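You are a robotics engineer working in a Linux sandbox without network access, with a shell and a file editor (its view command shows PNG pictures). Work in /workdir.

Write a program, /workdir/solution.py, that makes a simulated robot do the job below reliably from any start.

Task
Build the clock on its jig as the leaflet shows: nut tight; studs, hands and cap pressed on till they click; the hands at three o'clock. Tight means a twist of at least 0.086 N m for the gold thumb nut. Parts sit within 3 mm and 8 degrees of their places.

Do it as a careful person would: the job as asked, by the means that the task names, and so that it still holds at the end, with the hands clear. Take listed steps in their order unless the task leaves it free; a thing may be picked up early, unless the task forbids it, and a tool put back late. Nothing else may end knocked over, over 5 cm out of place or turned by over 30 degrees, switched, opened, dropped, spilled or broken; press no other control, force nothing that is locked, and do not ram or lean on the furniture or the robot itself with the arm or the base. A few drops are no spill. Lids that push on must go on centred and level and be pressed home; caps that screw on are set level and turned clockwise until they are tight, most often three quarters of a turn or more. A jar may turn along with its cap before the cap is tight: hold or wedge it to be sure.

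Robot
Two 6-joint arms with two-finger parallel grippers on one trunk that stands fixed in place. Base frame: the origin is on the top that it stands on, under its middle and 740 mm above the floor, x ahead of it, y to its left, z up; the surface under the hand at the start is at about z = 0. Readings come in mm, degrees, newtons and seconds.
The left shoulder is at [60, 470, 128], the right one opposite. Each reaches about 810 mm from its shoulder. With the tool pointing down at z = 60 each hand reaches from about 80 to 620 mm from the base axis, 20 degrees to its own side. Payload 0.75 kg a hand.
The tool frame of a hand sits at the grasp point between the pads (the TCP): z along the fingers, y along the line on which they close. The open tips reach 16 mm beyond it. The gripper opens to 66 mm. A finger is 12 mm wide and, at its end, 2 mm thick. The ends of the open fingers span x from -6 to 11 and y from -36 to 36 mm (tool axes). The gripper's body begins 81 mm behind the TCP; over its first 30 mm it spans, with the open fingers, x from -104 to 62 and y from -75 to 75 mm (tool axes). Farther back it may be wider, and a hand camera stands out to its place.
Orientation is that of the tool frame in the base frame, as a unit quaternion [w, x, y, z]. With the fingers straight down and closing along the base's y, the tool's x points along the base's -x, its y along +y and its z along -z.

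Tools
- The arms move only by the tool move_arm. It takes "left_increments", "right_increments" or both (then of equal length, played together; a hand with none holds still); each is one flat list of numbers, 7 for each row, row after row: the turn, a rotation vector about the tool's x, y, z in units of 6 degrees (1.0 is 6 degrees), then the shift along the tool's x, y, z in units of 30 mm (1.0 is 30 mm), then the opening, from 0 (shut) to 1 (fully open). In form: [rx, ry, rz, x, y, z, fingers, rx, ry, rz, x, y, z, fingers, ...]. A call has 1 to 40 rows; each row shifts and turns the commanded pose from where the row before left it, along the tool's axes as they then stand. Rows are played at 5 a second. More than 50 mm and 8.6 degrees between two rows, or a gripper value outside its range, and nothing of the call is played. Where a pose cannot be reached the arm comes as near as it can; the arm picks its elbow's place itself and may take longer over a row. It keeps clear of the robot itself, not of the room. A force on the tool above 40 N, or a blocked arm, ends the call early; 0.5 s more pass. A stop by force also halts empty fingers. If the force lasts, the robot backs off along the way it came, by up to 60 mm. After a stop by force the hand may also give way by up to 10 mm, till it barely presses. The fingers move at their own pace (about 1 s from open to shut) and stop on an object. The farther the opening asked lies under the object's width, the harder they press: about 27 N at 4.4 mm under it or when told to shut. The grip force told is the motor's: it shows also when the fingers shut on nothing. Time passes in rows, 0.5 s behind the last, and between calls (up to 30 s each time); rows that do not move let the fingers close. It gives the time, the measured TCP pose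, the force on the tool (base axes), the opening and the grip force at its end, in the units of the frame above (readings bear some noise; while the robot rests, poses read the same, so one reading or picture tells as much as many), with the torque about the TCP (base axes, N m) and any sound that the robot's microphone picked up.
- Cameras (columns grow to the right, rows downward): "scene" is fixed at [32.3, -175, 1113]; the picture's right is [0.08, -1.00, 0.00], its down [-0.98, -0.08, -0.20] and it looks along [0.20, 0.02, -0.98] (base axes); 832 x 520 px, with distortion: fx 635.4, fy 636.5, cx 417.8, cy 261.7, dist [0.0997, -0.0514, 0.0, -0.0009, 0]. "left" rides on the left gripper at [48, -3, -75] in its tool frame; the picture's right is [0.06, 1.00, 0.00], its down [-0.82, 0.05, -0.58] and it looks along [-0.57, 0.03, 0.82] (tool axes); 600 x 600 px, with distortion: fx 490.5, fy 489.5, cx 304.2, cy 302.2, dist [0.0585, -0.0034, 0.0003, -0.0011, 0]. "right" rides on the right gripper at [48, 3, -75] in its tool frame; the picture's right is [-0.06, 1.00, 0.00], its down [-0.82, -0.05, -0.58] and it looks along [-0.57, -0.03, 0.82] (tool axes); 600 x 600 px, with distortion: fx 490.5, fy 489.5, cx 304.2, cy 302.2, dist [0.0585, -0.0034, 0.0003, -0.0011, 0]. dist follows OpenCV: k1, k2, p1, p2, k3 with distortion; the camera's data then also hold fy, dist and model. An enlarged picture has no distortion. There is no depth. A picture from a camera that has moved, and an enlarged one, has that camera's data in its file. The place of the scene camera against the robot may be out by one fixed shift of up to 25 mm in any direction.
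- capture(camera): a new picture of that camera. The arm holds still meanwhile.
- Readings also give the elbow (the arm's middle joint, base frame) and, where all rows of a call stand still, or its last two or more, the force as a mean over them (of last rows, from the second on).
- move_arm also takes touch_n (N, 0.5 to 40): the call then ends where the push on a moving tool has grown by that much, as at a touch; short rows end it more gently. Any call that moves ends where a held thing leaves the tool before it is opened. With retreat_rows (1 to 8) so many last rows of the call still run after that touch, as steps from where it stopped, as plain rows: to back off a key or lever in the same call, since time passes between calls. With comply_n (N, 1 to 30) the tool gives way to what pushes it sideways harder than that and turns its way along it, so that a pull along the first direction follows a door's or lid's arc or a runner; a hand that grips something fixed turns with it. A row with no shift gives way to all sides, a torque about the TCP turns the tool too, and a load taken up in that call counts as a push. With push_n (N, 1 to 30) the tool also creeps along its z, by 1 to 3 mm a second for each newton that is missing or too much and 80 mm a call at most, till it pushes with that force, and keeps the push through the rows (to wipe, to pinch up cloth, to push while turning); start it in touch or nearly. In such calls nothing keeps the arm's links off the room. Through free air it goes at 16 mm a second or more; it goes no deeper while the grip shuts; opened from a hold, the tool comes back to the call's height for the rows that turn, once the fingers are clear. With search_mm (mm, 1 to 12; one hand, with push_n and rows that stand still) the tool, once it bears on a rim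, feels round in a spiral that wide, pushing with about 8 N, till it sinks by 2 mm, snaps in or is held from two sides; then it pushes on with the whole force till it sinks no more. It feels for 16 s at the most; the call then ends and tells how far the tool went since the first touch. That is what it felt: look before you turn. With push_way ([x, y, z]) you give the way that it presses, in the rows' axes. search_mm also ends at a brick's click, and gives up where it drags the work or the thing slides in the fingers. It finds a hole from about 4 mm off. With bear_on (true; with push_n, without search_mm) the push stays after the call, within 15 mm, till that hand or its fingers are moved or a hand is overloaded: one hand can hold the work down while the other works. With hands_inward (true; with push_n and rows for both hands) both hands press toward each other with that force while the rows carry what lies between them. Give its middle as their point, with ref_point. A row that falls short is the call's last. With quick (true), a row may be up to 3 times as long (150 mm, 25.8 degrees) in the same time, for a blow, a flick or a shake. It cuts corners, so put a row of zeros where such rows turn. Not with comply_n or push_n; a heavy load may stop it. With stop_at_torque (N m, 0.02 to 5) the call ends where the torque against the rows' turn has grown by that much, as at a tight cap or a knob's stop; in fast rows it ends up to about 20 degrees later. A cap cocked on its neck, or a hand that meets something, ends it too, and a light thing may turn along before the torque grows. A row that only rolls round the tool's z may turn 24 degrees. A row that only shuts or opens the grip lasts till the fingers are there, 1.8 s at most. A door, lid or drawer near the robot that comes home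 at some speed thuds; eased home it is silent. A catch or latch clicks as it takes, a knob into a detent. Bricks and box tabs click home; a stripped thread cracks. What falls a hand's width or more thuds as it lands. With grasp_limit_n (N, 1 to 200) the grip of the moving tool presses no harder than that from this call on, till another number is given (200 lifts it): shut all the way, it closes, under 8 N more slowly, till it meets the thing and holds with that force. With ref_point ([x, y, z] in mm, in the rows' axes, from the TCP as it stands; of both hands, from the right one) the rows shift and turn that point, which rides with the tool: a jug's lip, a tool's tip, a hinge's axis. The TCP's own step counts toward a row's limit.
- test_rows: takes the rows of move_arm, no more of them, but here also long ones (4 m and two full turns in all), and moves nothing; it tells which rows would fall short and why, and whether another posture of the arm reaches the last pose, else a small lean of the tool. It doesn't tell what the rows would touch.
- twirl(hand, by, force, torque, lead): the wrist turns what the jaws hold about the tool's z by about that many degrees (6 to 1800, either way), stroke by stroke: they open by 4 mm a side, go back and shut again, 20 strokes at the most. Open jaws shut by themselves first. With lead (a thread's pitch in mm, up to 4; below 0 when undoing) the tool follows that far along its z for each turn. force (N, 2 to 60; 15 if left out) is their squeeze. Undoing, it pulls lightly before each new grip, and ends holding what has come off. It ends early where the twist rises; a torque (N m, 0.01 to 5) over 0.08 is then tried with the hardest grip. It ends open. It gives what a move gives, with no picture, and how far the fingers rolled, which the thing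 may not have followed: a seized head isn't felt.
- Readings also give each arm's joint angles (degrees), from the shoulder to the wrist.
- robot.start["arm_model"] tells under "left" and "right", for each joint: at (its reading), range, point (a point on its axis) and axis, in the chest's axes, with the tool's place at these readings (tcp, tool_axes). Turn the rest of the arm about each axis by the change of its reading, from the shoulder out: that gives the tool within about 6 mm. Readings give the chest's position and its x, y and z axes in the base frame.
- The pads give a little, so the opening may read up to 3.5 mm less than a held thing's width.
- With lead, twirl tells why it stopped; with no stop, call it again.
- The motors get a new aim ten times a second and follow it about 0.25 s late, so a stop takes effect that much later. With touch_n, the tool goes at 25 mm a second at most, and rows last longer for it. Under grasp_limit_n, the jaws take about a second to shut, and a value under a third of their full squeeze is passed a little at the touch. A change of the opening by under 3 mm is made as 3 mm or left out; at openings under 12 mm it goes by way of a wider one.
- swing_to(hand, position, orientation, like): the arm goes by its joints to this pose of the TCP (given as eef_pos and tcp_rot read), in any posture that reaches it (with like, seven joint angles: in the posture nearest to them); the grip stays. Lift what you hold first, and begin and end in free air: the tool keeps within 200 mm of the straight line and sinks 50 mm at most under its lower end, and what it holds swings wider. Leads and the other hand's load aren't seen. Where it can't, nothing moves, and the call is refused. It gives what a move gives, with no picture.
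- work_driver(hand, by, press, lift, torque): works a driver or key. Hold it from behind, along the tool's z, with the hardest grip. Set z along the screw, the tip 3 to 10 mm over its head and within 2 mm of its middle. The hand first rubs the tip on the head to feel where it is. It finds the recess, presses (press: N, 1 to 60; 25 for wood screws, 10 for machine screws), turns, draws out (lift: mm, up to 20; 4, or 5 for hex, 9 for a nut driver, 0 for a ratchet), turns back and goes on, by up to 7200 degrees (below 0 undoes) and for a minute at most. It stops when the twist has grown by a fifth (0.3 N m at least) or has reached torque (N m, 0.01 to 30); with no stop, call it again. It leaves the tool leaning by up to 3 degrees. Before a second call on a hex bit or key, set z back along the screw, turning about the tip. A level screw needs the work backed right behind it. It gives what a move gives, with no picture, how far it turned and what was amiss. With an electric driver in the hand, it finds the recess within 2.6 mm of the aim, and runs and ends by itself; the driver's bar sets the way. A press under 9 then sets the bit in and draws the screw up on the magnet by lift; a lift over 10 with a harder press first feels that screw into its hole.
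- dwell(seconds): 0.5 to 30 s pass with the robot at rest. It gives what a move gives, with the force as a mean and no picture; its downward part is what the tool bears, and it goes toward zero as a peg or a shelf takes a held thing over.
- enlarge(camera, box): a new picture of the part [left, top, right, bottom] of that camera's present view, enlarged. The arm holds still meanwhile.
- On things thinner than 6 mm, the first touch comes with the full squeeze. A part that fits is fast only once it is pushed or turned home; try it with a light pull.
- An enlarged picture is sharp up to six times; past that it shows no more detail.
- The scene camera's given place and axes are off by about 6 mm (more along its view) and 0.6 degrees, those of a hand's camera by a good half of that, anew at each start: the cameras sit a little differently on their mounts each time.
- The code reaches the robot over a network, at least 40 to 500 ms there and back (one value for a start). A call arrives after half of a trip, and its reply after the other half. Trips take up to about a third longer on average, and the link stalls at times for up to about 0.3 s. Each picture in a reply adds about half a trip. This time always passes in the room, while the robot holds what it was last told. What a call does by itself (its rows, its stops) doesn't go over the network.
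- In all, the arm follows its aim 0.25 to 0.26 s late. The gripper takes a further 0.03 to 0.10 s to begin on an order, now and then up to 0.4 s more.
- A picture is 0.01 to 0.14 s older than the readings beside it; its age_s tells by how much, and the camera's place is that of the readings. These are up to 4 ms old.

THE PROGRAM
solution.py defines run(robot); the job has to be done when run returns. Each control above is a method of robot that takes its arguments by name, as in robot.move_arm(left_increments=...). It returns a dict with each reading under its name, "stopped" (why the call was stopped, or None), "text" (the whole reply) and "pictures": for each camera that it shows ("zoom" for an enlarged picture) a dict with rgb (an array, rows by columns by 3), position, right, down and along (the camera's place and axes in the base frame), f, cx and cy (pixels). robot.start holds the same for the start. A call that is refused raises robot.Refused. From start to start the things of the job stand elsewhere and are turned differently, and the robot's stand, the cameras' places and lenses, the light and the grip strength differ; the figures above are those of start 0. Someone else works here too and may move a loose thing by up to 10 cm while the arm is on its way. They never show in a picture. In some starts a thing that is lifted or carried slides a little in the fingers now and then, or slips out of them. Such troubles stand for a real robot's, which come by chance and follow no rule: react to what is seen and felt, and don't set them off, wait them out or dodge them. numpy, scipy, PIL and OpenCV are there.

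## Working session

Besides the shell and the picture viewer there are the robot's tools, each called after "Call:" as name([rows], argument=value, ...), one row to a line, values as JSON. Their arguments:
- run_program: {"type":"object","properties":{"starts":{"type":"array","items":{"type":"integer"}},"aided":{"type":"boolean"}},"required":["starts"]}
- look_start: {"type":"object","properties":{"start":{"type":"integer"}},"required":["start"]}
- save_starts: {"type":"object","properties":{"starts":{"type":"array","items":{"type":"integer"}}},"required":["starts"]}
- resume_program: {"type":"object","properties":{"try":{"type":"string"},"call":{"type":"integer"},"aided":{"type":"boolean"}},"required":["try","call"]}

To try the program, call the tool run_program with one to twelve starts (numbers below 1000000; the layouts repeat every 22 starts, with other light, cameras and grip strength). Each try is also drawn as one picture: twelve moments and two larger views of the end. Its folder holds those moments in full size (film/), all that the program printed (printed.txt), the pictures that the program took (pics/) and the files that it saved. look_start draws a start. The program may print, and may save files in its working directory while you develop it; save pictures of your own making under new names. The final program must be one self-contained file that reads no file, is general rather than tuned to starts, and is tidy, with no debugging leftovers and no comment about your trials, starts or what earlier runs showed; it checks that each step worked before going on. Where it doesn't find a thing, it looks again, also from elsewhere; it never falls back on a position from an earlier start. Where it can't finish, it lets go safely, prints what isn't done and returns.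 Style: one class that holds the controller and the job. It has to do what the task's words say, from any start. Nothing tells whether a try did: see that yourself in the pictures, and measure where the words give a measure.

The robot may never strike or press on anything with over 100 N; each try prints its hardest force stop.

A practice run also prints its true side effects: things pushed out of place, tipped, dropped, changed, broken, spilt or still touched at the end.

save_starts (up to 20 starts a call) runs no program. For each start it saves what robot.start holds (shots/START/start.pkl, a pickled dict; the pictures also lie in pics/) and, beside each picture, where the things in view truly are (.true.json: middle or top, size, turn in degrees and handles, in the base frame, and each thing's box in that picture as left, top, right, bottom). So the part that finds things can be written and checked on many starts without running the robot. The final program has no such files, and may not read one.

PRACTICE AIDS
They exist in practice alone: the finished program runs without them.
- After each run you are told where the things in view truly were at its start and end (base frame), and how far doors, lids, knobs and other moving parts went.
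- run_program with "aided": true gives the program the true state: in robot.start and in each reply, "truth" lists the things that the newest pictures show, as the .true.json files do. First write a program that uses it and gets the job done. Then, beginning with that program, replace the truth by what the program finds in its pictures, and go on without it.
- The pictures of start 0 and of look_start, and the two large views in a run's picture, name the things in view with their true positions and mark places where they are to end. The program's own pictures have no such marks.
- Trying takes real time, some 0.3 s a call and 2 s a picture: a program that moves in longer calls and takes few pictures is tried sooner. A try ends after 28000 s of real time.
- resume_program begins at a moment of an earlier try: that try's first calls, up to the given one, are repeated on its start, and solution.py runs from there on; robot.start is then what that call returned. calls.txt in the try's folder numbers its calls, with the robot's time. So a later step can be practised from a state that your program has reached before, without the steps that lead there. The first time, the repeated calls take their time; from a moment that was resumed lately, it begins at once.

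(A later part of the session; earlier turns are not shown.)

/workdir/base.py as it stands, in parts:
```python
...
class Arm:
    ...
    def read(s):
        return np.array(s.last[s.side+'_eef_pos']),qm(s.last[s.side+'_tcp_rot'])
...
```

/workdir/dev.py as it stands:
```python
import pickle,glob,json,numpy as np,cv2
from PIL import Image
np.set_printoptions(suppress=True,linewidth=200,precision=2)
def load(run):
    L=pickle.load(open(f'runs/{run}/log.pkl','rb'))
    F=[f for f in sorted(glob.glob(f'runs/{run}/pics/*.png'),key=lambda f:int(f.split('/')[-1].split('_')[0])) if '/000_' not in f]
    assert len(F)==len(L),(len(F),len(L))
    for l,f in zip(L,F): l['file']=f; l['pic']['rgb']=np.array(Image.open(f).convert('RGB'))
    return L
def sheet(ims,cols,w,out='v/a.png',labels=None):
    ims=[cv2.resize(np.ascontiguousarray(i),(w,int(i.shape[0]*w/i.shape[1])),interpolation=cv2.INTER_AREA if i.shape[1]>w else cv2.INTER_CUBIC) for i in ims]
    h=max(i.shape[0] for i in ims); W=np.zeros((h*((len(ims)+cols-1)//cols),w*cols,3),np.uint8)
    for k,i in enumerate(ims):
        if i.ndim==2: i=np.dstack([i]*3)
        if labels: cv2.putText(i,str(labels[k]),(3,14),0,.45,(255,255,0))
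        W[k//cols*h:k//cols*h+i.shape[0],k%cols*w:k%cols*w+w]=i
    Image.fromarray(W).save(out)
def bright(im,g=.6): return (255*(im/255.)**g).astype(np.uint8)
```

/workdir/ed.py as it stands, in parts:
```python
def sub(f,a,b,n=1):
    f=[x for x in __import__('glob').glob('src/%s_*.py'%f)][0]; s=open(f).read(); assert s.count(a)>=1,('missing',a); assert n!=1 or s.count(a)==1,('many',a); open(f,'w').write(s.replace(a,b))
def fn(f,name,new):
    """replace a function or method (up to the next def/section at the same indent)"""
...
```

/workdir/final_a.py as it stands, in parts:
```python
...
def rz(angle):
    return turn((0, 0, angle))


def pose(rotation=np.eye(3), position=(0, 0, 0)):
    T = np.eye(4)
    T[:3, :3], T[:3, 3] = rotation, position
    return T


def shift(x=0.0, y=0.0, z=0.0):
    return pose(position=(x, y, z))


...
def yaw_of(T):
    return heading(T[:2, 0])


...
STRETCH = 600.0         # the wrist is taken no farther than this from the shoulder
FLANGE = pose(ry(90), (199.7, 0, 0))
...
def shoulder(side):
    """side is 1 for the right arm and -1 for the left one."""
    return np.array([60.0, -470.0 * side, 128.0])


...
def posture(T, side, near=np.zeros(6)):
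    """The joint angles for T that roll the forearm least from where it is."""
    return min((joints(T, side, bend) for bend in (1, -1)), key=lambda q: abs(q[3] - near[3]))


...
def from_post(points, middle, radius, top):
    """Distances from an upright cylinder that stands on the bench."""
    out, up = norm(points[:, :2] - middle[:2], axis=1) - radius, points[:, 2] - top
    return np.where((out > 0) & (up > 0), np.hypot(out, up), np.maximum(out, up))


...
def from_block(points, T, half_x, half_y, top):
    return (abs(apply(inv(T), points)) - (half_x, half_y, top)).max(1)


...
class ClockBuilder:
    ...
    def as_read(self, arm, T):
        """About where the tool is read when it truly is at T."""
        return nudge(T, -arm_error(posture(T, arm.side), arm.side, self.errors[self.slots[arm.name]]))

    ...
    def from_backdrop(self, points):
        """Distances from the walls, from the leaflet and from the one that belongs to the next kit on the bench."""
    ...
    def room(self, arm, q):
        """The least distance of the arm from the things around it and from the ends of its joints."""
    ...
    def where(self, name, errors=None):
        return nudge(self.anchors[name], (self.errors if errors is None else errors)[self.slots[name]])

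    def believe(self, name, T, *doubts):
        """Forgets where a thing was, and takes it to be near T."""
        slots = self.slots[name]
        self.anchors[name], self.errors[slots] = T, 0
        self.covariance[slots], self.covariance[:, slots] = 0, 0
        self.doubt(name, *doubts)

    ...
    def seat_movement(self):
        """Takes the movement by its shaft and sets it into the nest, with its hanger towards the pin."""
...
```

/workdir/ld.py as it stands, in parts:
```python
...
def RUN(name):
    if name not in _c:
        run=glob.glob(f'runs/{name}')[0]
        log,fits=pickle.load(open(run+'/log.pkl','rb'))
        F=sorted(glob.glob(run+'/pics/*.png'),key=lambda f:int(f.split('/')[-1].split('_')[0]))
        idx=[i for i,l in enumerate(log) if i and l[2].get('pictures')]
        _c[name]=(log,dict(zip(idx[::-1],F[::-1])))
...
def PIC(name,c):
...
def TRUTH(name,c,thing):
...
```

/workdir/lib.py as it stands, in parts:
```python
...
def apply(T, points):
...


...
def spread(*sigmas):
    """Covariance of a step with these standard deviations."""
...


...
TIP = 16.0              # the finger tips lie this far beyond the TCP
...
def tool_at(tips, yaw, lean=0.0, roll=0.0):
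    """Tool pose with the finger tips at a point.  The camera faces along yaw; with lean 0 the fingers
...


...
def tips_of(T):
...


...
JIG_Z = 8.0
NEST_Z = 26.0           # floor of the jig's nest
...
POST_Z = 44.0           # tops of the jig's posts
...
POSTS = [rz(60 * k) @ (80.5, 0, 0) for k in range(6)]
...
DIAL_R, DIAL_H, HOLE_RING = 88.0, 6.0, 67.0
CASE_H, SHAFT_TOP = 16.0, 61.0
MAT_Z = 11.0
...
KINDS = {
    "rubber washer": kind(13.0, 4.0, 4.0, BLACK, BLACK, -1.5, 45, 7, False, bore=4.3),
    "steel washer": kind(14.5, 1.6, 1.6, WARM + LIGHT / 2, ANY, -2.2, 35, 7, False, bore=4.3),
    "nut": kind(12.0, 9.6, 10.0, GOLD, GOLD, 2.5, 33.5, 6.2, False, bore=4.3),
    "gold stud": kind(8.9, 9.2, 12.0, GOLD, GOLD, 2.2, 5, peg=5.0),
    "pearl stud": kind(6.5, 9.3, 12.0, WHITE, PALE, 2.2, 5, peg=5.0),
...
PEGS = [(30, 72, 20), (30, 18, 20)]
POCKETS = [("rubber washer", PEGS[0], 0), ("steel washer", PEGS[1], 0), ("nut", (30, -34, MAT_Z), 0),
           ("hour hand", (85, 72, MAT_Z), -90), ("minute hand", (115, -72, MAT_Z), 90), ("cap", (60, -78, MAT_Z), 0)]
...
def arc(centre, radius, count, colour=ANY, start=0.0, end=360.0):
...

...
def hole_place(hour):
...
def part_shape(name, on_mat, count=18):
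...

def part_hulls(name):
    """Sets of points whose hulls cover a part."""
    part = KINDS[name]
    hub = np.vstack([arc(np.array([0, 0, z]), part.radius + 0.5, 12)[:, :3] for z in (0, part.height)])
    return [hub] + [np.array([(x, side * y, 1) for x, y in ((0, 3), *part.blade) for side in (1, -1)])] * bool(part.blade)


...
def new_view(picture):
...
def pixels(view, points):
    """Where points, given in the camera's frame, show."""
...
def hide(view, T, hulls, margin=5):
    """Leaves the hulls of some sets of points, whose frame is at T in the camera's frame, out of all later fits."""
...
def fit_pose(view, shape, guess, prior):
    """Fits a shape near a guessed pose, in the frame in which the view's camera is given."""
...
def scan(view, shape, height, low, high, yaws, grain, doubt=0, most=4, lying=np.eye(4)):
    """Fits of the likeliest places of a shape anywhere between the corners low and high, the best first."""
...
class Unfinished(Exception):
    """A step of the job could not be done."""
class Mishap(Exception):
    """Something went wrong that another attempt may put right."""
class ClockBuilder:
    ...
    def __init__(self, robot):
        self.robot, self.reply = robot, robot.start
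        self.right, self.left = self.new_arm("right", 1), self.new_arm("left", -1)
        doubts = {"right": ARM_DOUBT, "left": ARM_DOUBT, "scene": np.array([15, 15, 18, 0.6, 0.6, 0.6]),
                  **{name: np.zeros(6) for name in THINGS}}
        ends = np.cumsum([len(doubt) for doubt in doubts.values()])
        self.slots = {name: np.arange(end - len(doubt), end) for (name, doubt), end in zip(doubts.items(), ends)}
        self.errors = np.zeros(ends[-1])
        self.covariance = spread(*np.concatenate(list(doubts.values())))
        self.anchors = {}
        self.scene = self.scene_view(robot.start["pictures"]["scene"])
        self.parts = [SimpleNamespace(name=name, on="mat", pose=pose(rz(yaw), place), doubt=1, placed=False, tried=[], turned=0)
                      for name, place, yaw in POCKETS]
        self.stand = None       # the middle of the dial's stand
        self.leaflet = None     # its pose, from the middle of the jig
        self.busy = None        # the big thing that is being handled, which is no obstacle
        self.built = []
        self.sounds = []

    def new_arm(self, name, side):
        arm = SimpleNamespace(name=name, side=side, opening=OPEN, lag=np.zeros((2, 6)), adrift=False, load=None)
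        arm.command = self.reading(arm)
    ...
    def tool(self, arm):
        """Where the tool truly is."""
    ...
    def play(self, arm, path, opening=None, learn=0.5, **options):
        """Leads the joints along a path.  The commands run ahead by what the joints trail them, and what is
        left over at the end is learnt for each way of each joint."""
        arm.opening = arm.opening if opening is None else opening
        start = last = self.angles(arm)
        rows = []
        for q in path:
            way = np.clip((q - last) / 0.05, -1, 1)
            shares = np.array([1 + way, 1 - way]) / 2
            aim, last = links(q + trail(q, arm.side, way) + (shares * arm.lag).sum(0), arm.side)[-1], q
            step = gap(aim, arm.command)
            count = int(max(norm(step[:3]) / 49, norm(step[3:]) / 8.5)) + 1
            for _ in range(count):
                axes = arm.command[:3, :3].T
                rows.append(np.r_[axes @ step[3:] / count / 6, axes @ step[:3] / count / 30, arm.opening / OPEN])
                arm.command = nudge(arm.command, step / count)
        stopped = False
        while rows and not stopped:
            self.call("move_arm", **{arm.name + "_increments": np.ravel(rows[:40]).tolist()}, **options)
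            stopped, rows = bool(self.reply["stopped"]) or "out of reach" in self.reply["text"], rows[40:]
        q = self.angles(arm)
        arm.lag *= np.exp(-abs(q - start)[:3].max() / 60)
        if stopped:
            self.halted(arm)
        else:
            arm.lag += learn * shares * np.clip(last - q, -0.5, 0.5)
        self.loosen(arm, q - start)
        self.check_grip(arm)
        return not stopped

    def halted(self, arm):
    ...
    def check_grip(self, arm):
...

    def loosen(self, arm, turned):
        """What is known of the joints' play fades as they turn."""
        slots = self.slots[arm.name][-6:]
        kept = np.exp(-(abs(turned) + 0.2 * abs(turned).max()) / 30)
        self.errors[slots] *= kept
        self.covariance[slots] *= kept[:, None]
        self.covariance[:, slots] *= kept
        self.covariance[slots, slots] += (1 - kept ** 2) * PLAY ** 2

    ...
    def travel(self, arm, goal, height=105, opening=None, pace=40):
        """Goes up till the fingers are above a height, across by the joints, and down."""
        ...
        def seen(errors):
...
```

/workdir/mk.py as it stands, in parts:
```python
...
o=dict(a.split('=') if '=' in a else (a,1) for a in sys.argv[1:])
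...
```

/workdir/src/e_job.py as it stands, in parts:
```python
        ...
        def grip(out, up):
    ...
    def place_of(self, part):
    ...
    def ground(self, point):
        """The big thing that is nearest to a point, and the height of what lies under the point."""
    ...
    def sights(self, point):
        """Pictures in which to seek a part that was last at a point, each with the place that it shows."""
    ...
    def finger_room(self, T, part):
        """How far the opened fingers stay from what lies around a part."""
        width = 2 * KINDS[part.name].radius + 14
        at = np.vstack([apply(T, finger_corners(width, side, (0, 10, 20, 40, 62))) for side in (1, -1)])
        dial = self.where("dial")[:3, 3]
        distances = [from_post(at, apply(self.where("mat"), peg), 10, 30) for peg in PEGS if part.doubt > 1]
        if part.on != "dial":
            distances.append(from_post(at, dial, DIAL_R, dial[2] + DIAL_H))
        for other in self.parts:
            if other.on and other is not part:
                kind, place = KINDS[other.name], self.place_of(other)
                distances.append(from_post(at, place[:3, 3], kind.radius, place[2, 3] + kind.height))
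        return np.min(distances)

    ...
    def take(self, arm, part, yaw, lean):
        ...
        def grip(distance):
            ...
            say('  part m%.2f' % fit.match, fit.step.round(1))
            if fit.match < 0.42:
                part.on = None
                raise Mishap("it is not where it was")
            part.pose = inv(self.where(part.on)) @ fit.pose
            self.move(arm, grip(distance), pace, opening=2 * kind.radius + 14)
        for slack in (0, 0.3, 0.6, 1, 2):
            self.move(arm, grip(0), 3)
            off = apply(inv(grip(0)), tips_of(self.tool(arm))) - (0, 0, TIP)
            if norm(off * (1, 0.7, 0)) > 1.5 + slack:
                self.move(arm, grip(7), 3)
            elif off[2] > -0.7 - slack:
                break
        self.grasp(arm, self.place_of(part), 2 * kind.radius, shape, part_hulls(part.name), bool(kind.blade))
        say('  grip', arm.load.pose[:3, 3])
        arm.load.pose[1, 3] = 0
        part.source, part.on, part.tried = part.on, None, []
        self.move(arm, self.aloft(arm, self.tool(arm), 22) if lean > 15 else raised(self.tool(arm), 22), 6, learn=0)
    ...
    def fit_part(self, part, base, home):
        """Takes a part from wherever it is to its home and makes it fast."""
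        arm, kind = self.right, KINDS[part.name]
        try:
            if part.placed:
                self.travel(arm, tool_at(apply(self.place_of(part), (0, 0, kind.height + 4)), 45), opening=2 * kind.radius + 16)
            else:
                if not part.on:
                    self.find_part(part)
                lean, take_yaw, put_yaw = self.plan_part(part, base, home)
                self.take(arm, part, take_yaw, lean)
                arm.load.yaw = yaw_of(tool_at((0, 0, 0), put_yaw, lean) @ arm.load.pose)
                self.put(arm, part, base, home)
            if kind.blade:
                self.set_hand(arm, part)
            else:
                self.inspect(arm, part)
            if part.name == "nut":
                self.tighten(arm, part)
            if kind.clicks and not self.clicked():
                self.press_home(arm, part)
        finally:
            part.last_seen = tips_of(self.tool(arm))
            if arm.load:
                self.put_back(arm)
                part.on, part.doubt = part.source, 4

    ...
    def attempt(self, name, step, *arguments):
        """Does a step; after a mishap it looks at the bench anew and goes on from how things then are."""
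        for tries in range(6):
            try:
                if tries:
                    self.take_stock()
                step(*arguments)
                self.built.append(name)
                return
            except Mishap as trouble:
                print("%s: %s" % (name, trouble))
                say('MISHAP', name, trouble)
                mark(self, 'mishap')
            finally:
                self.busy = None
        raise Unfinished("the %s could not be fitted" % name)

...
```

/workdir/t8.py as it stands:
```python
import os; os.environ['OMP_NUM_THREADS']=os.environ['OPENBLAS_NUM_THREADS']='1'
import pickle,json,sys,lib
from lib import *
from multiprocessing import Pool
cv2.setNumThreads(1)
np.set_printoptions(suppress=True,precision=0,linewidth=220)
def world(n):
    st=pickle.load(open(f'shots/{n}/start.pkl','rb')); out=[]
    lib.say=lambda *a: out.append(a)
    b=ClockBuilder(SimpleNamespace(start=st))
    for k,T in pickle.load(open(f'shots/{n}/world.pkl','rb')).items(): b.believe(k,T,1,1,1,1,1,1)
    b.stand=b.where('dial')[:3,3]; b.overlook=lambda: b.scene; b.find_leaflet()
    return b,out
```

```bash
cd /workdir && cat ld.py | head -30; ls t*.py | tr '\n' ' '; grep -l "movement_grip" t*.py; cat > mv.py <<'EOF'
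# how far things were moved by "someone else"
from ld import *
import re
for d in sorted(glob.glob('runs/0[34][0-9]_*')):
    try: L=open(d+'/out.txt').read().split('\n')
    except: continue
    k=[i for i,l in enumerate(L) if 'MISHAP movement it is not where' in l]
    if not k: continue
    a=[l for l in L[:k[0]] if 'see scene movement True' in l]; b=[l for l in L[k[0]:] if 'see scene movement True' in l]
    if a and b: print(d[5:],a[-1].split('] [')[1],'->',b[0].split('] [')[1], [l for l in L[k[0]:] if ' plan ' in l][0][:40])
EOF
python3 mv.py
```

```text
from lib import *
from dev import *
_c={}
def RUN(name):
    if name not in _c:
        run=glob.glob(f'runs/{name}')[0]
        log,fits=pickle.load(open(run+'/log.pkl','rb'))
        F=sorted(glob.glob(run+'/pics/*.png'),key=lambda f:int(f.split('/')[-1].split('_')[0]))
        idx=[i for i,l in enumerate(log) if i and l[2].get('pictures')]
        _c[name]=(log,dict(zip(idx[::-1],F[::-1])))
    return _c[name]
def PIC(name,c):
    log,files=RUN(name); p=dict(list(log[c][2]['pictures'].values())[0]); p['rgb']=np.array(Image.open(files[c]).convert('RGB')); return p
def TRUTH(name,c,thing):
    tr=RUN(name)[0][c][2].get('truth') or []
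    tr=tr['things'] if isinstance(tr,dict) else tr
    return [t for t in tr if thing in t['name']]
def READ(name,c,key):
    log=RUN(name)[0]
    while key not in log[c][2]: c-=1
    return log[c][2][key]
t1.py t10.py t11.py t12.py t13.py t14.py t15.py t16.py t17.py t18.py t19.py t2.py t20.py t21.py t22.py t23.py t24.py t25.py t26.py t27.py t3.py t4.py t5.py t6.py t7.py t8.py t9.py t_scan.py tr.py 030_start16 394.8  30.6  -4. ] y13.0 t0.0 -> 325.6  42.1  -0. ] y71.3 t0.0 50 plan right -180 0 25.0
030_start25 418.7 101.   -3.7] y59.5 t0.0 -> 331. 101.  -0.] y23.6 t0.0 50 plan right 20 -20 23.0
030_start41 224.3 189.3  -4.7] y87.0 t0.0 -> 224.8 189.7  -6.3] y87.4 t0.0 128 plan left 20 -35 21.5
030_start42 411.1  77.1  -3.8] y19.2 t0.0 -> 479.7  72.7  -0. ] y35.1 t0.0 50 plan right 30 -35 21.5
046_start137 558.   56.9  -1.7] y64.8 t0.0 -> 481.1  85.2  -0. ] y26.4 t0.0 53 plan right 50 -45 13.569079551820352
047_start134 509.2 102.4  -1.6] y75.1 t0.0 -> 615.5  74.8  -0. ] y29.5 t0.0 56 plan left -180 0 -4.830368810194781
047_start141 457.9  18.8  -2. ] y21.2 t0.0 -> 356.3  27.4  -0. ] y76.1 t0.0 54 plan right 0 -20 23.0
```

```bash
cd /workdir && grep -n "MISHAP\|left the tool" runs/038_start57/out.txt | cut -c1-150 | head -5; cat t20.py | head -40; grep -l "plan_part" t*.py
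```

```text
1074:691 MISHAP cap it did not stay in its place
1092:704 MISHAP cap the fingers missed it
1109:716 MISHAP cap the fingers missed it
1122:724 MISHAP cap it is not where it was
1322:838 MISHAP cap it doesn't go on
from t8 import *
import time
class Stop(Exception): pass
def job(n):
    b,out=world(n)
    def stop(*a,**k): raise Stop
    b.travel=stop
    try: b.seat_movement()
    except Stop: pass
    b.believe('movement',b.nest(),1,1,1,1,1,1); b.busy='dial'; b.plan_dial()
    return n,[tuple(round(x) if isinstance(x,float) else x for x in o[1:]) for o in out]
if __name__=='__main__':
    for r in Pool(2).map(job,range(22)): print(*r)
    b,out=world(0); b.believe('dial',raised(b.where('jig'),DIAL_Z),1,1,1,1,1,1); b.believe('movement',b.nest(),1,1,1,1,1,1)
    p=[p for p in b.parts if p.name=='minute hand'][0]; here=b.place_of(p); print(here[:3,3]-b.where('jig')[:3,3],yaw_of(here))
    for a in range(-45,46,15):
      for e in (0,180):
        T=tool_at(apply(here,(0,0,2.3)),yaw_of(here)+e+a,0); q=posture(T,1); at,r=arm_balls(q,1)
        print(e+a,round(b.ease(b.right,T,backed(T,40))),round((b.from_backdrop(at)-r).min()),(at-b.where('jig')[:3,3])[np.argmin(b.from_backdrop(at)-r)],end='; ')
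t16.py
```

View /workdir/runs/047_start134/film.png

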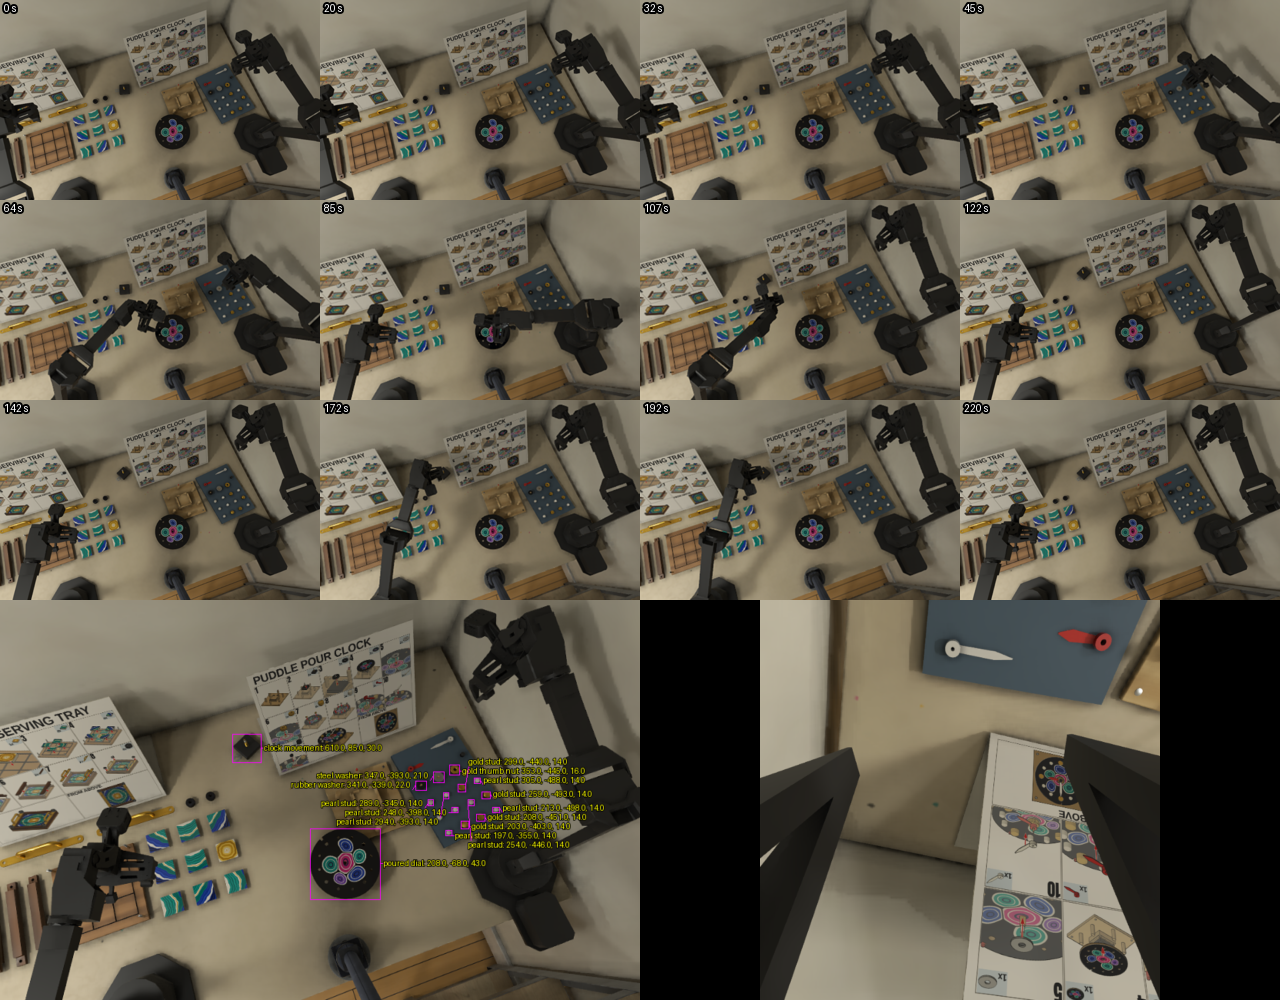

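```bash
cd /workdir && cat t8.py | head -32; cat t16.py | head -40; grep -n "def ease" -A5 src/d_control.py; grep -n "def seat_movement" -A14 src/e_job.py; cat ed.py
```

```text
import os; os.environ['OMP_NUM_THREADS']=os.environ['OPENBLAS_NUM_THREADS']='1'
import pickle,json,sys,lib
from lib import *
from multiprocessing import Pool
cv2.setNumThreads(1)
np.set_printoptions(suppress=True,precision=0,linewidth=220)
def world(n):
    st=pickle.load(open(f'shots/{n}/start.pkl','rb')); out=[]
    lib.say=lambda *a: out.append(a)
    b=ClockBuilder(SimpleNamespace(start=st))
    for k,T in pickle.load(open(f'shots/{n}/world.pkl','rb')).items(): b.believe(k,T,1,1,1,1,1,1)
    b.stand=b.where('dial')[:3,3]; b.overlook=lambda: b.scene; b.find_leaflet()
    return b,out
from t8 import *
import glob,time
np.set_printoptions(precision=1)
D=pickle.load(open(glob.glob('runs/036*/guard.pkl')[0],'rb'))
print(np.percentile([from_foot(tool_at((v,y,z),yaw,lean),1) for y,z,yaw,lean,op,v in D if abs(yaw)<10],[0,10,50,90,100]))
def job(n):
    b,out=world(n); b.believe('dial',raised(b.where('jig'),DIAL_Z),1,1,1,1,1,1); b.believe('movement',b.nest(),1,1,1,1,1,1)
    for k,p in enumerate([p for p in b.parts if KINDS[p.name].peg]): p.name='gold stud' if k in (2,5,8,10) else 'pearl stud'
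    t=time.time()
    for s in b.steps():
        if len(s)==5: b.plan_part(*s[2:]); s[2].on,s[2].pose,s[2].placed=s[3],s[4],True
    return n,round(time.time()-t),[(o[1][:5],*o[2].round().astype(int).tolist()) for o in out if o[2][0]<7]
if __name__=='__main__':
    for r in Pool(2).map(job,range(22)): print(*r)
245:    def ease(self, arm, *tools):
246-        """How well the arm can take these tool poses; below 0 it can't."""
247-        postures = [posture(self.as_read(arm, T), arm.side) for T in tools]
248-        return min(min(self.room(arm, q), 2 * (abs(q[4]) - 8), q[2] - 32, 25) for q in postures)
249-
250-    # ------------------------------------------------------------------------------------ seeing
237:    def seat_movement(self):
238-        """Takes the movement by its shaft and sets it into the nest, with its hanger towards the pin."""
239-        def merit(option):
240-            arm, yaw, lean = option
241-            take = self.movement_grip(yaw, lean)
242-            return self.ease(arm, take, self.nest() @ inv(self.where("movement")) @ take) + lean / 10
243-
244-        self.busy = "movement"
245-        arm, yaw, lean = max(itertools.product((self.right, self.left), range(-180, 180, 10), (0, -20, -35, -45, -55)), key=merit)
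246-        say('plan', arm.name, yaw, lean, merit((arm, yaw, lean)))
247-        self.travel(arm, backed(self.movement_grip(yaw, lean), 80), opening=OPEN)
248-        self.doubt("movement", 2, 2, 2, 0, 0, 2)
249-        for distance, pace, opening in ((25, 15, OPEN), (6, 6, 30), (0, 3, 30)):
250-            if not self.observe(self.look(arm), "movement"):
251-                raise Mishap("it is not where it was")
def sub(f,a,b,n=1):
    f=[x for x in __import__('glob').glob('src/%s_*.py'%f)][0]; s=open(f).read(); assert s.count(a)>=1,('missing',a); assert n!=1 or s.count(a)==1,('many',a); open(f,'w').write(s.replace(a,b))
def fn(f,name,new):
    """replace a function or method (up to the next def/section at the same indent)"""
    import re
    f=[x for x in __import__('glob').glob('src/%s_*.py'%f)][0]; s=open(f).read()
    m=re.search(r'^( *)def %s\('%name,s,re.M); assert m,name
    e=re.compile(r'^ {0,%d}\S'%len(m.group(1)),re.M).search(s,s.index('\n',m.start())); end=e.start() if e else len(s)
    tail=s[m.start():end]; tail=tail[len(tail.rstrip()):]
    open(f,'w').write(s[:m.start()]+(new.strip('\n').rstrip()+tail if new.strip() else '')+s[end:])
```

```bash
cd /workdir && cat > e.py <<'EOF'
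from ed import *
fn('d','ease','''
    def ease(self, arm, *tools):
        """How well the arm can take these tool poses; below 0 it can't."""
        def margin(T):
            q = posture(T, arm.side)
            beyond = max(norm((T @ inv(FLANGE))[:3, 3] - shoulder(arm.side)) - STRETCH, 0)
            return min(self.room(arm, q), 2 * (abs(q[4]) - 8), q[2] - 32 - beyond, 25)

        return min(margin(self.as_read(arm, T)) for T in tools)
''')
EOF
python3 e.py; python3 mk.py; cp final_a.py solution.py; cat > t30.py <<'EOF'
from t8 import *
class Stop(Exception): pass
def job(a):
    n,seed=a; b,out=world(n); r=np.random.default_rng(seed*100+n); M=b.where('movement')
    while 1:
        T=pose(rz(r.uniform(-60,60))@M[:3,:3],M[:3,3]*(1,1,0)+rz(r.uniform(0,360))@(r.uniform(60,100),0,0)); p=T[None,:3,3]
        if min(from_post(p,b.stand,88,1)[0],from_block(p,b.where('jig'),95,95,1)[0],b.from_backdrop(p)[0]+14,from_block(p,b.where('jig')@shift(0,600),165,255,18)[0]+20)>42: break
    b.believe('movement',T,1,1,1,1,1,1)
    def stop(*a,**k): raise Stop
    b.travel=stop
    try: b.seat_movement()
    except Stop: pass
    return n,T[:2,3],round(yaw_of(T)),[tuple(round(x) if isinstance(x,float) else x for x in o[1:]) for o in out]
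if __name__=='__main__':
    R=Pool(2).map(job,[(n,s) for n in range(22) for s in range(4)])
    m=np.array([r[3][0][-1] for r in R]); print(np.sort(m))
    for r in R:
        if r[3][0][-1]<6: print(*r)
EOF
time python3 t30.py
```

```text
[-7  2  3  5  7  7  7  8  9  9  9 10 10 11 11 12 12 12 12 12 12 12 12 12 12 12 12 12 12 12 12 12 12 12 12 12 12 12 12 13 13 13 15 16 16 18 19 21 21 21 22 22 22 22 22 22 22 22 22 22 22 22 22 22 22 22 23 23 23 23 23 23 23
 23 23 23 23 23 23 23 23 23 23 25 25 25 25 25]
5 [602.  76.] 81 [('left', -20, -45, 3)]
12 [560.  46.] 42 [('left', -50, -45, 5)]
15 [581. 126.] 124 [('left', 30, -45, 2)]
15 [539.  48.] 109 [('left', 0, -55, -7)]
real	1m29.643s
user	2m48.163s
sys	0m0.586s
```

```bash
cd /workdir && cat > t31.py <<'EOF'
from ld import *
tiles=[]
for s,thing in ((138,'gold stud'),(139,'gold stud'),(142,'gold stud'),(140,'pearl'),(141,'pearl'),(145,'pearl'),(143,'nut'),(144,'rubber')):
    name='047_start%d'%s; log,files=RUN(name)
    c0=[int(l.split()[0]) for l in open(f'runs/{name}/out.txt') if 'slipped' in l][0]
    start={tuple(np.round(t['centre'][:2]/8)) for c in files if c<c0 for t in TRUTH(name,c,thing) if t['tilt']<5}
    n=0; seen=set()
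    for c in sorted(files):
        if c<=c0+2 or c>c0+16: continue
        src=list(log[c][2]['pictures'])[0]
        for t in TRUTH(name,c,thing):
            if (round(t['centre'][2]) not in (14,55) or t['tilt']>5) and src not in seen:
                print(s,c,src,t['centre'].round(),t['tilt'],t['yaw'],t.get('box'),[k for k in t] if not tiles else ''); seen.add(src)
                p=PIC(name,c); v=new_view(p); at=pixels(v,apply(inv(v.camera),t['centre'])).astype(int)
                tiles.append((name,c,at))
pickle.dump(tiles,open('tiles.pkl','wb'))
EOF
python3 t31.py
```

```text
Traceback (most recent call last):
  File "/workdir/t31.py", line 6, in <module>
    start={tuple(np.round(t['centre'][:2]/8)) for c in files if c<c0 for t in TRUTH(name,c,thing) if t['tilt']<5}
                          ~~~~~~~~~~~~~~~^~
TypeError: unsupported operand type(s) for /: 'list' and 'int'
```

```bash
cd /workdir && cat > t31.py <<'EOF'
from ld import *
tiles=[]
for s,thing in ((138,'gold stud'),(139,'gold stud'),(142,'gold stud'),(140,'pearl'),(141,'pearl'),(145,'pearl'),(143,'nut'),(144,'rubber')):
    name='047_start%d'%s; log,files=RUN(name)
    c0=[int(l.split()[0]) for l in open(f'runs/{name}/out.txt') if 'slipped' in l][0]
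    seen=set()
    for c in sorted(files):
        if c<=c0+7 or c>c0+30: continue
        src=list(log[c][2]['pictures'])[0]
        for t in TRUTH(name,c,thing):
            if (round(t['centre'][2]) not in (14,55) or t['tilt']>5) and src not in seen:
                print(s,c,src,t if not tiles else (np.round(t['centre'],1),t['tilt'],t['yaw'])); seen.add(src)
                p=PIC(name,c); v=new_view(p); at=pixels(v,apply(inv(v.camera),t['centre'])).astype(int)
                b=t.get('box') or t.get('boxes'); 
                if isinstance(b,dict): b=list(b.values())[0]
                if b: at=np.array([b[0]+b[2],b[1]+b[3]])//2
                r=45 if src=='zoom' else 110
                im=cv2.resize(cv2.getRectSubPix(p['rgb'],(2*r,2*r),tuple(map(float,at))),(240,240),interpolation=cv2.INTER_CUBIC)
                cv2.putText(im,'%d %d t%d'%(s,c,t['tilt']),(3,16),0,0.55,(255,255,0),1); tiles.append(im)
while len(tiles)%5: tiles.append(0*tiles[0])
Image.fromarray(np.vstack([np.hstack(tiles[i:i+5]) for i in range(0,len(tiles),5)])).save('v/a.png')
EOF
python3 t31.py
```

```text
138 320 zoom {'name': 'gold stud', 'centre': [359.0, -439.0, 20.0], 'size': [18.0, 18.0, 17.0], 'yaw': 106.0, 'tilt': 180, 'foot_top_z': [11.0, 28.0]}
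138 322 right (array([ 359., -439.,   20.]), 180, 106.0)
139 331 zoom (array([ 369., -331.,   20.]), 0, 128.0)
139 333 right (array([ 369., -331.,   20.]), 0, 128.0)
142 359 zoom (array([ 364., -207.,   61.]), 0, 159.0)
142 361 right (array([ 364., -207.,   61.]), 0, 159.0)
142 366 scene (array([ 364., -207.,   61.]), 0, 159.0)
140 433 right (array([ 204., -333.,   24.]), 4, 93.0)
141 461 zoom (array([ 402., -239.,   61.]), 0, 128.0)
141 463 right (array([ 402., -239.,   61.]), 0, 128.0)
141 468 scene (array([ 402., -239.,   61.]), 0, 128.0)
145 432 zoom (array([ 381., -279.,   15.]), 90, -116.0)
145 441 right (array([ 272., -333.,   27.]), 2, 89.0)
143 180 zoom (array([ 370., -250.,   57.]), 0, 118.0)
143 188 right (array([ 370., -250.,   57.]), 0, 118.0)
144 95 scene (array([ 286., -255.,   11.]), 0, 14.0)
144 96 zoom (array([ 286., -255.,   11.]), 0, 14.0)
144 98 right (array([ 286., -255.,   11.]), 0, 14.0)
```

View /workdir/v/a.png

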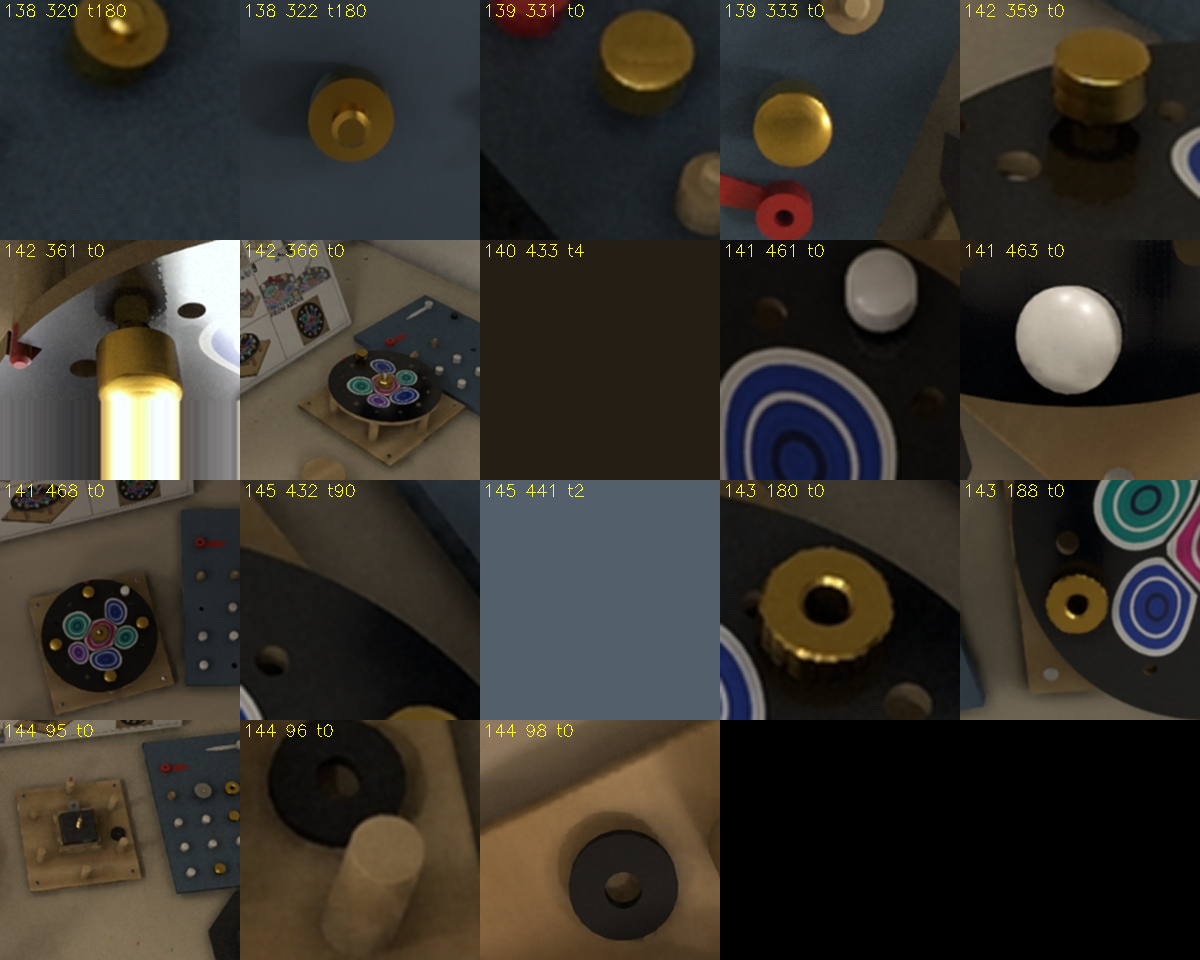

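```bash
cd /workdir && grep -h '!!' runs/047_start14[24]/out.txt | cut -d' ' -f2- | cut -c1-150 | sed 's/[0-9.]\+/N/g' | sort | uniq -c | sort -rn | head -5; echo; grep -h '!!' runs/04[36]_*/out.txt | grep -v heard | cut -d' ' -f2- | cut -c1-150 | sed 's/[0-9.]\+/N/g' | sort | uniq -c | sort -rn | head -5; echo; for d in runs/0{38,40,42,43,46}_*; do grep -A8 "candidate" $d/out.txt | grep " part m\|plan\|candidate" | tail -4 | cut -c1-42 | tr -s ' \n' ' '; grep -q candidate $d/out.txt && echo; done | cut -c1-190; grep "candidate\| part m\|plan" runs/047_start135/out.txt | grep -B1 -A2 "plan" | tail -16 | cut -c1-70;  grep -n "def find_part" -A24 src/e_job.py | grep -n say; grep -n "def plan_part" -A32 src/e_job.py | tail -6
```

```text
     40    !! move_arm stopped in row N (right hand): the force on the tool passed its limit at N N (the readings are from after the stop); the commanded pos
      1    !! move_arm stopped in row N (right hand): the force on the tool passed its limit at N N (the readings are from after the stop); the commanded po


165 candidate [ 406. -421. 11.] m0.92 165 plan nut [25. 0. 21.1 49.1] 167 part m0.85 [ 0. -0.2 0. -0. -0. 169 part m0.75 [-0.1 0.1 0. 0. -0. 
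164 candidate [ 400. -443. 11.] m0.94 164 plan nut [24.9 0. 25.6 49.6] 166 part m0.83 [ 0. -0.2 0. 0. 0. 168 part m0.83 [-0.1 -0.1 -0. 0. -0. 
676 candidate [ 363. -522. 11.] m1.00 676 plan cap [16.8 10. 50.2 50.2] 678 part m0.50 [ 0.1 0.2 -0. 0. -0. 680 part m0.55 [ 0. -0.1 -0. 0. -0. 
669 candidate [ 365. -453. 11.] m1.00 669 plan cap [25. 0. 20.3 48.3] 671 part m0.70 [ 0. -0.1 0. 0. 0. 673 part m0.79 [ 0. 0.1 0. -0. 0. 
730 candidate [ 418. -337. 11.] m0.77 730 plan cap [17.5 0. 45.4 49.4] 732 part m0.59 [ 0.1 0.1 0. -0. -0. 734 part m0.62 [ 0. -0.1 0. -0. -0. 
170 candidate [ 441. -438. 11.] m0.88 170 plan nut [25. 0. 21.8 49.8] 172 part m0.80 [ 0. -0. 0. 0. -0. -0.] 174 part m0.81 [ 0. 0.1 0. 0. -0. 
737 candidate [ 368. -264. 8.] m0.83 737 plan minute hand [ 17. 0. -40.5 -3 739 part m0.87 [ 0.5 0.3 0. -0. -0. 741 part m0.75 [-0.1 -0.2 0. 0. -0. 
518 candidate [ 260. -192. 52.] m0.44 518 candidate [ 221. -285. 0.] m0.29 518 candidate [ 209. -279. 8.] m0.24 518 candidate [ 119. -208. 0.] m0.22 
622 candidate [ 405. -401. 11.] m0.83 622 plan hour hand [23.6 0. 77.1 67.4] 624 part m0.98 [ 0.1 -0. -0. 0. 0. 626 part m0.98 [-0. -0. -0. 0. 0. 
672 candidate [ 408. -397. 11.] m1.00 672 plan minute hand [ 23.2 0. 66.9 -2 674 part m0.95 [-0. 0. -0. 0. 0. 0.] 676 part m0.94 [ 0.1 -0.1 0. 0. 0. 
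101 plan rubber washer [ 20.4   0.  105.1  45.1]
103   part m0.41 [ 1.2 -0.6  0.   0.   0.  -0. ]
110   candidate [ 340. -357.   11.] m1.00 s0.84
--
112   candidate [ 197. -417.   11.] m0.76 s0.58
112 plan rubber washer [19.8 20.  22.3 50.3]
114   part m0.31 [ 2.8 -3.6  0.  -0.  -0.  -0. ]
121   candidate [ 200. -464.   11.] m0.70 s0.50
--
126   candidate [236. -57.  46.] m0.70 s0.44
126 plan rubber washer [24.8  0.  22.  52. ]
128   part m0.43 [ 0.5  0.8 -0.  -0.   0.   0. ]
130   part m0.50 [-2.8 -0.2 -0.   0.   0.   0. ]
140 plan rubber washer [24.5  0.  22.3 52.3]
142   part m0.50 [-0.   0.1 -0.   0.   0.   0. ]
144   part m0.48 [ 0.1  0.1  0.   0.  -0.  -0. ]
16:437-                say('  candidate', at.round(), 'm%.2f s%.2f' % (fit.match, fit.score))
485-
486-    def take(self, arm, part, yaw, lean):
487-        """Closes in on a part by the hand's camera, grasps it and lifts it."""
488-        kind, shape = KINDS[part.name], part_shape(part.name, self.ground(self.place_of(part)[:3, 3])[1] == MAT_Z)
489-
490-        def grip(distance):
```

```bash
cd /workdir && cat > e.py <<'EOF'
from ed import *
sub('d','''        self.sounds = []

''','''        self.sounds = []
        self.knocks = 0         # the stops by force in the present attempt

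''')
sub('d','''        self.loosen(arm, q - start)
        self.check_grip(arm)
''','''        self.loosen(arm, q - start)
        self.check_grip(arm)
        self.check_force()
''')
sub('d','''    def loosen(self, arm, turned):''','''    def check_force(self):
        self.knocks += "force" in str(self.reply["stopped"])
        if self.knocks > 3:
            self.knocks = 0
            raise Unfinished("the hand keeps meeting something")

    def loosen(self, arm, turned):''')
sub('e','''            try:
                if tries:
''','''            self.knocks = 0
            try:
                if tries:
''')
fn('e','find_part','''
    def resting_place(self, kind, seats, eye, seen):
        """On what and where a part lies that shows from the eye in line with a point: in one of some seats, or else
        on the highest thing that is there.  Outside of a hole, a stud stands on its peg."""
        def at(height):
            return eye + (seen - eye) * (height - eye[2]) / (seen[2] - eye[2])

        for base, seat in seats:
            if norm(at(seat[2]) - seat) < 4:
                return base, seat
        for height in (self.where("dial")[2, 3] + DIAL_H, MAT_Z, JIG_Z, 0):
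            base, level = self.ground(at(height + kind.peg))
            if level == height:
                break
        return base, at(height + kind.peg)

    def find_part(self, part, base, home):
        """Seeks a part that was moved or dropped."""
        kind, mat, goal = KINDS[part.name], self.where("mat"), apply(self.where(base), home[:3, 3])
        seats = [(base, goal)] + [("mat", apply(mat, peg)) for peg in PEGS if kind.bore > 4]
        if kind.peg:
            seats += [("mat", apply(mat, place)) for name, place, _ in POCKETS if KINDS[name].peg]
            seats += [("dial", apply(self.where("dial"), hole_place(hour))) for hour in range(12)]
        for view, place in self.sights(part.last_seen):
            for other in self.parts:
                if other.on:
                    hide(view, inv(view.camera) @ self.place_of(other), part_hulls(other.name), 2)
            hide(view, inv(view.camera) @ mat, [PEG_HULL + peg for peg in PEGS if kind.bore < 4], 2)
            for shape in (part_shape(part.name, True), part_shape(part.name, False)):
                for fit in scan(view, shape, MAT_Z, place[:2] - 125, place[:2] + 125, range(0, 360, 6) if kind.blade else [0], 0.8, 8):
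                    on, at = self.resting_place(kind, seats, view.camera[:3, 3], fit.pose[:3, 3])
                    there = fit_pose(view, shape, pose(fit.pose[:3, :3], at), spread(1.5, 1.5, 0, 0, 0, 2 * bool(kind.blade)))
                    say('  candidate', on, at.round(), 'm%.2f m%.2f s%.2f' % (fit.match, there.match, fit.score))
                    if max(fit.match, there.match) > 0.7 and all(norm(at - tried) > 6 for tried in part.tried):
                        part.tried.append(at)
                        part.on, part.doubt, part.placed = on, 4, at is goal
                        part.pose = home if part.placed else inv(self.where(on)) @ there.pose
                        return
        raise Unfinished("the %s was not found" % part.name)
''')
sub('b','''def part_hulls(name):''','''PEG_HULL = np.vstack([arc(np.array([0, 0, z]), radius, 12)[:, :3] for z, radius in ((-9, 7), (0, 7), (8, 4))])


def part_hulls(name):''')
sub('e','''        distances = [from_post(at, apply(self.where("mat"), peg), 10, 30) for peg in PEGS if part.doubt > 1]
''','''        distances = []
        if part.doubt > 1:      # it has left its pocket
            distances += [from_post(at, apply(self.where("mat"), peg), 10, 30) for peg in PEGS]
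            distances += [from_post(at, apply(self.where("jig"), post), 12, POST_Z) for post in POSTS]
            distances += [from_block(at, self.where("jig"), 36, 36, NEST_Z + CASE_H)]
''')
sub('e','''            if part.placed:
                self.travel(arm, tool_at(apply(self.place_of(part), (0, 0, kind.height + 4)), 45), opening=2 * kind.radius + 16)
            else:
                if not part.on:
                    self.find_part(part)
''','''            if not part.on:
                self.find_part(part, base, home)
            if part.placed:
                self.travel(arm, tool_at(apply(self.place_of(part), (0, 0, kind.height + 4)), 45), opening=2 * kind.radius + 16)
            else:
''')
sub('e','''            off = apply(inv(grip(0)), tips_of(self.tool(arm))) - (0, 0, TIP)
''','''            if self.knocks > 1:
                raise Mishap("the fingers can't get at it")
            off = apply(inv(grip(0)), tips_of(self.tool(arm))) - (0, 0, TIP)
''')
EOF
python3 e.py; grep -n "def seat_movement" -A36 src/e_job.py; grep -n "def plan_part" -A31 src/e_job.py | tail -9; grep -n "sounds" src/*.py | cut -c1-140
```

```text
237:    def seat_movement(self):
238-        """Takes the movement by its shaft and sets it into the nest, with its hanger towards the pin."""
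239-        def merit(option):
240-            arm, yaw, lean = option
241-            take = self.movement_grip(yaw, lean)
242-            return self.ease(arm, take, self.nest() @ inv(self.where("movement")) @ take) + lean / 10
243-
244-        self.busy = "movement"
245-        arm, yaw, lean = max(itertools.product((self.right, self.left), range(-180, 180, 10), (0, -20, -35, -45, -55)), key=merit)
246-        say('plan', arm.name, yaw, lean, merit((arm, yaw, lean)))
247-        self.travel(arm, backed(self.movement_grip(yaw, lean), 80), opening=OPEN)
248-        self.doubt("movement", 2, 2, 2, 0, 0, 2)
249-        for distance, pace, opening in ((25, 15, OPEN), (6, 6, 30), (0, 3, 30)):
250-            if not self.observe(self.look(arm), "movement"):
251-                raise Mishap("it is not where it was")
252-            self.move(arm, backed(self.movement_grip(yaw, lean), distance), pace, opening=opening)
253-        self.grasp(arm, self.where("movement"), 8, held_movement_shape, MOVEMENT_HULLS, True)
254-        try:
255-            self.move(arm, raised(self.tool(arm), 20))
256-            self.look(arm)
257-            self.travel(arm, self.nest(30) @ inv(arm.load.pose), 110)
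258-            self.see_work(arm, "jig")
259-            if self.ease(arm, self.nest() @ inv(arm.load.pose)) < -3:
260-                raise Mishap("it has slid too far in the fingers")
261-            self.lower(arm, "jig", self.nest, NEST_WALL, 2, 3)
262-            self.release(arm, 30)
263-        finally:
264-            self.put_back(arm)
265-        self.move(arm, backed(self.tool(arm), 70), opening=OPEN)
266-        self.believe("movement", self.nest(), 2, 2, 2, 2, 2, 4)
267-        self.see_work(arm, "movement")
268-        self.park(arm)
269-        seen = self.closer("jig") and self.closer("movement")
270-        off = gap(self.where("movement"), self.nest())
271-        say('NEST', off)
272-        if not seen or norm(off[:2]) > 2.5 or off[2] > 4 or norm(off[3:]) > 4:
273-            raise Mishap("it doesn't lie in its nest")
502-            if max(options)[0] > 10:
503-                break
504-        say('plan', part.name, np.round(max(options), 1))
505-        return max(options)[1:]
506-
507-    def take(self, arm, part, yaw, lean):
508-        """Closes in on a part by the hand's camera, grasps it and lifts it."""
509-        kind, shape = KINDS[part.name], part_shape(part.name, self.ground(self.place_of(part)[:3, 3])[1] == MAT_Z)
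510-
src/d_control.py:31:        self.sounds = []
src/d_control.py:46:        self.sounds += re.findall("snap|click|pop|crack", str(reply.get("heard")))
src/e_job.py:158:        return self.sounds[-1:] in (["snap"], ["click"])
src/e_job.py:552:        self.sounds.clear()
src/e_job.py:563:        say('LEFT', part.name, self.sounds, 'm%.2f' % fit.match, fit.step.round(1))
src/e_job.py:600:        say('PRESSED', self.sounds)
```

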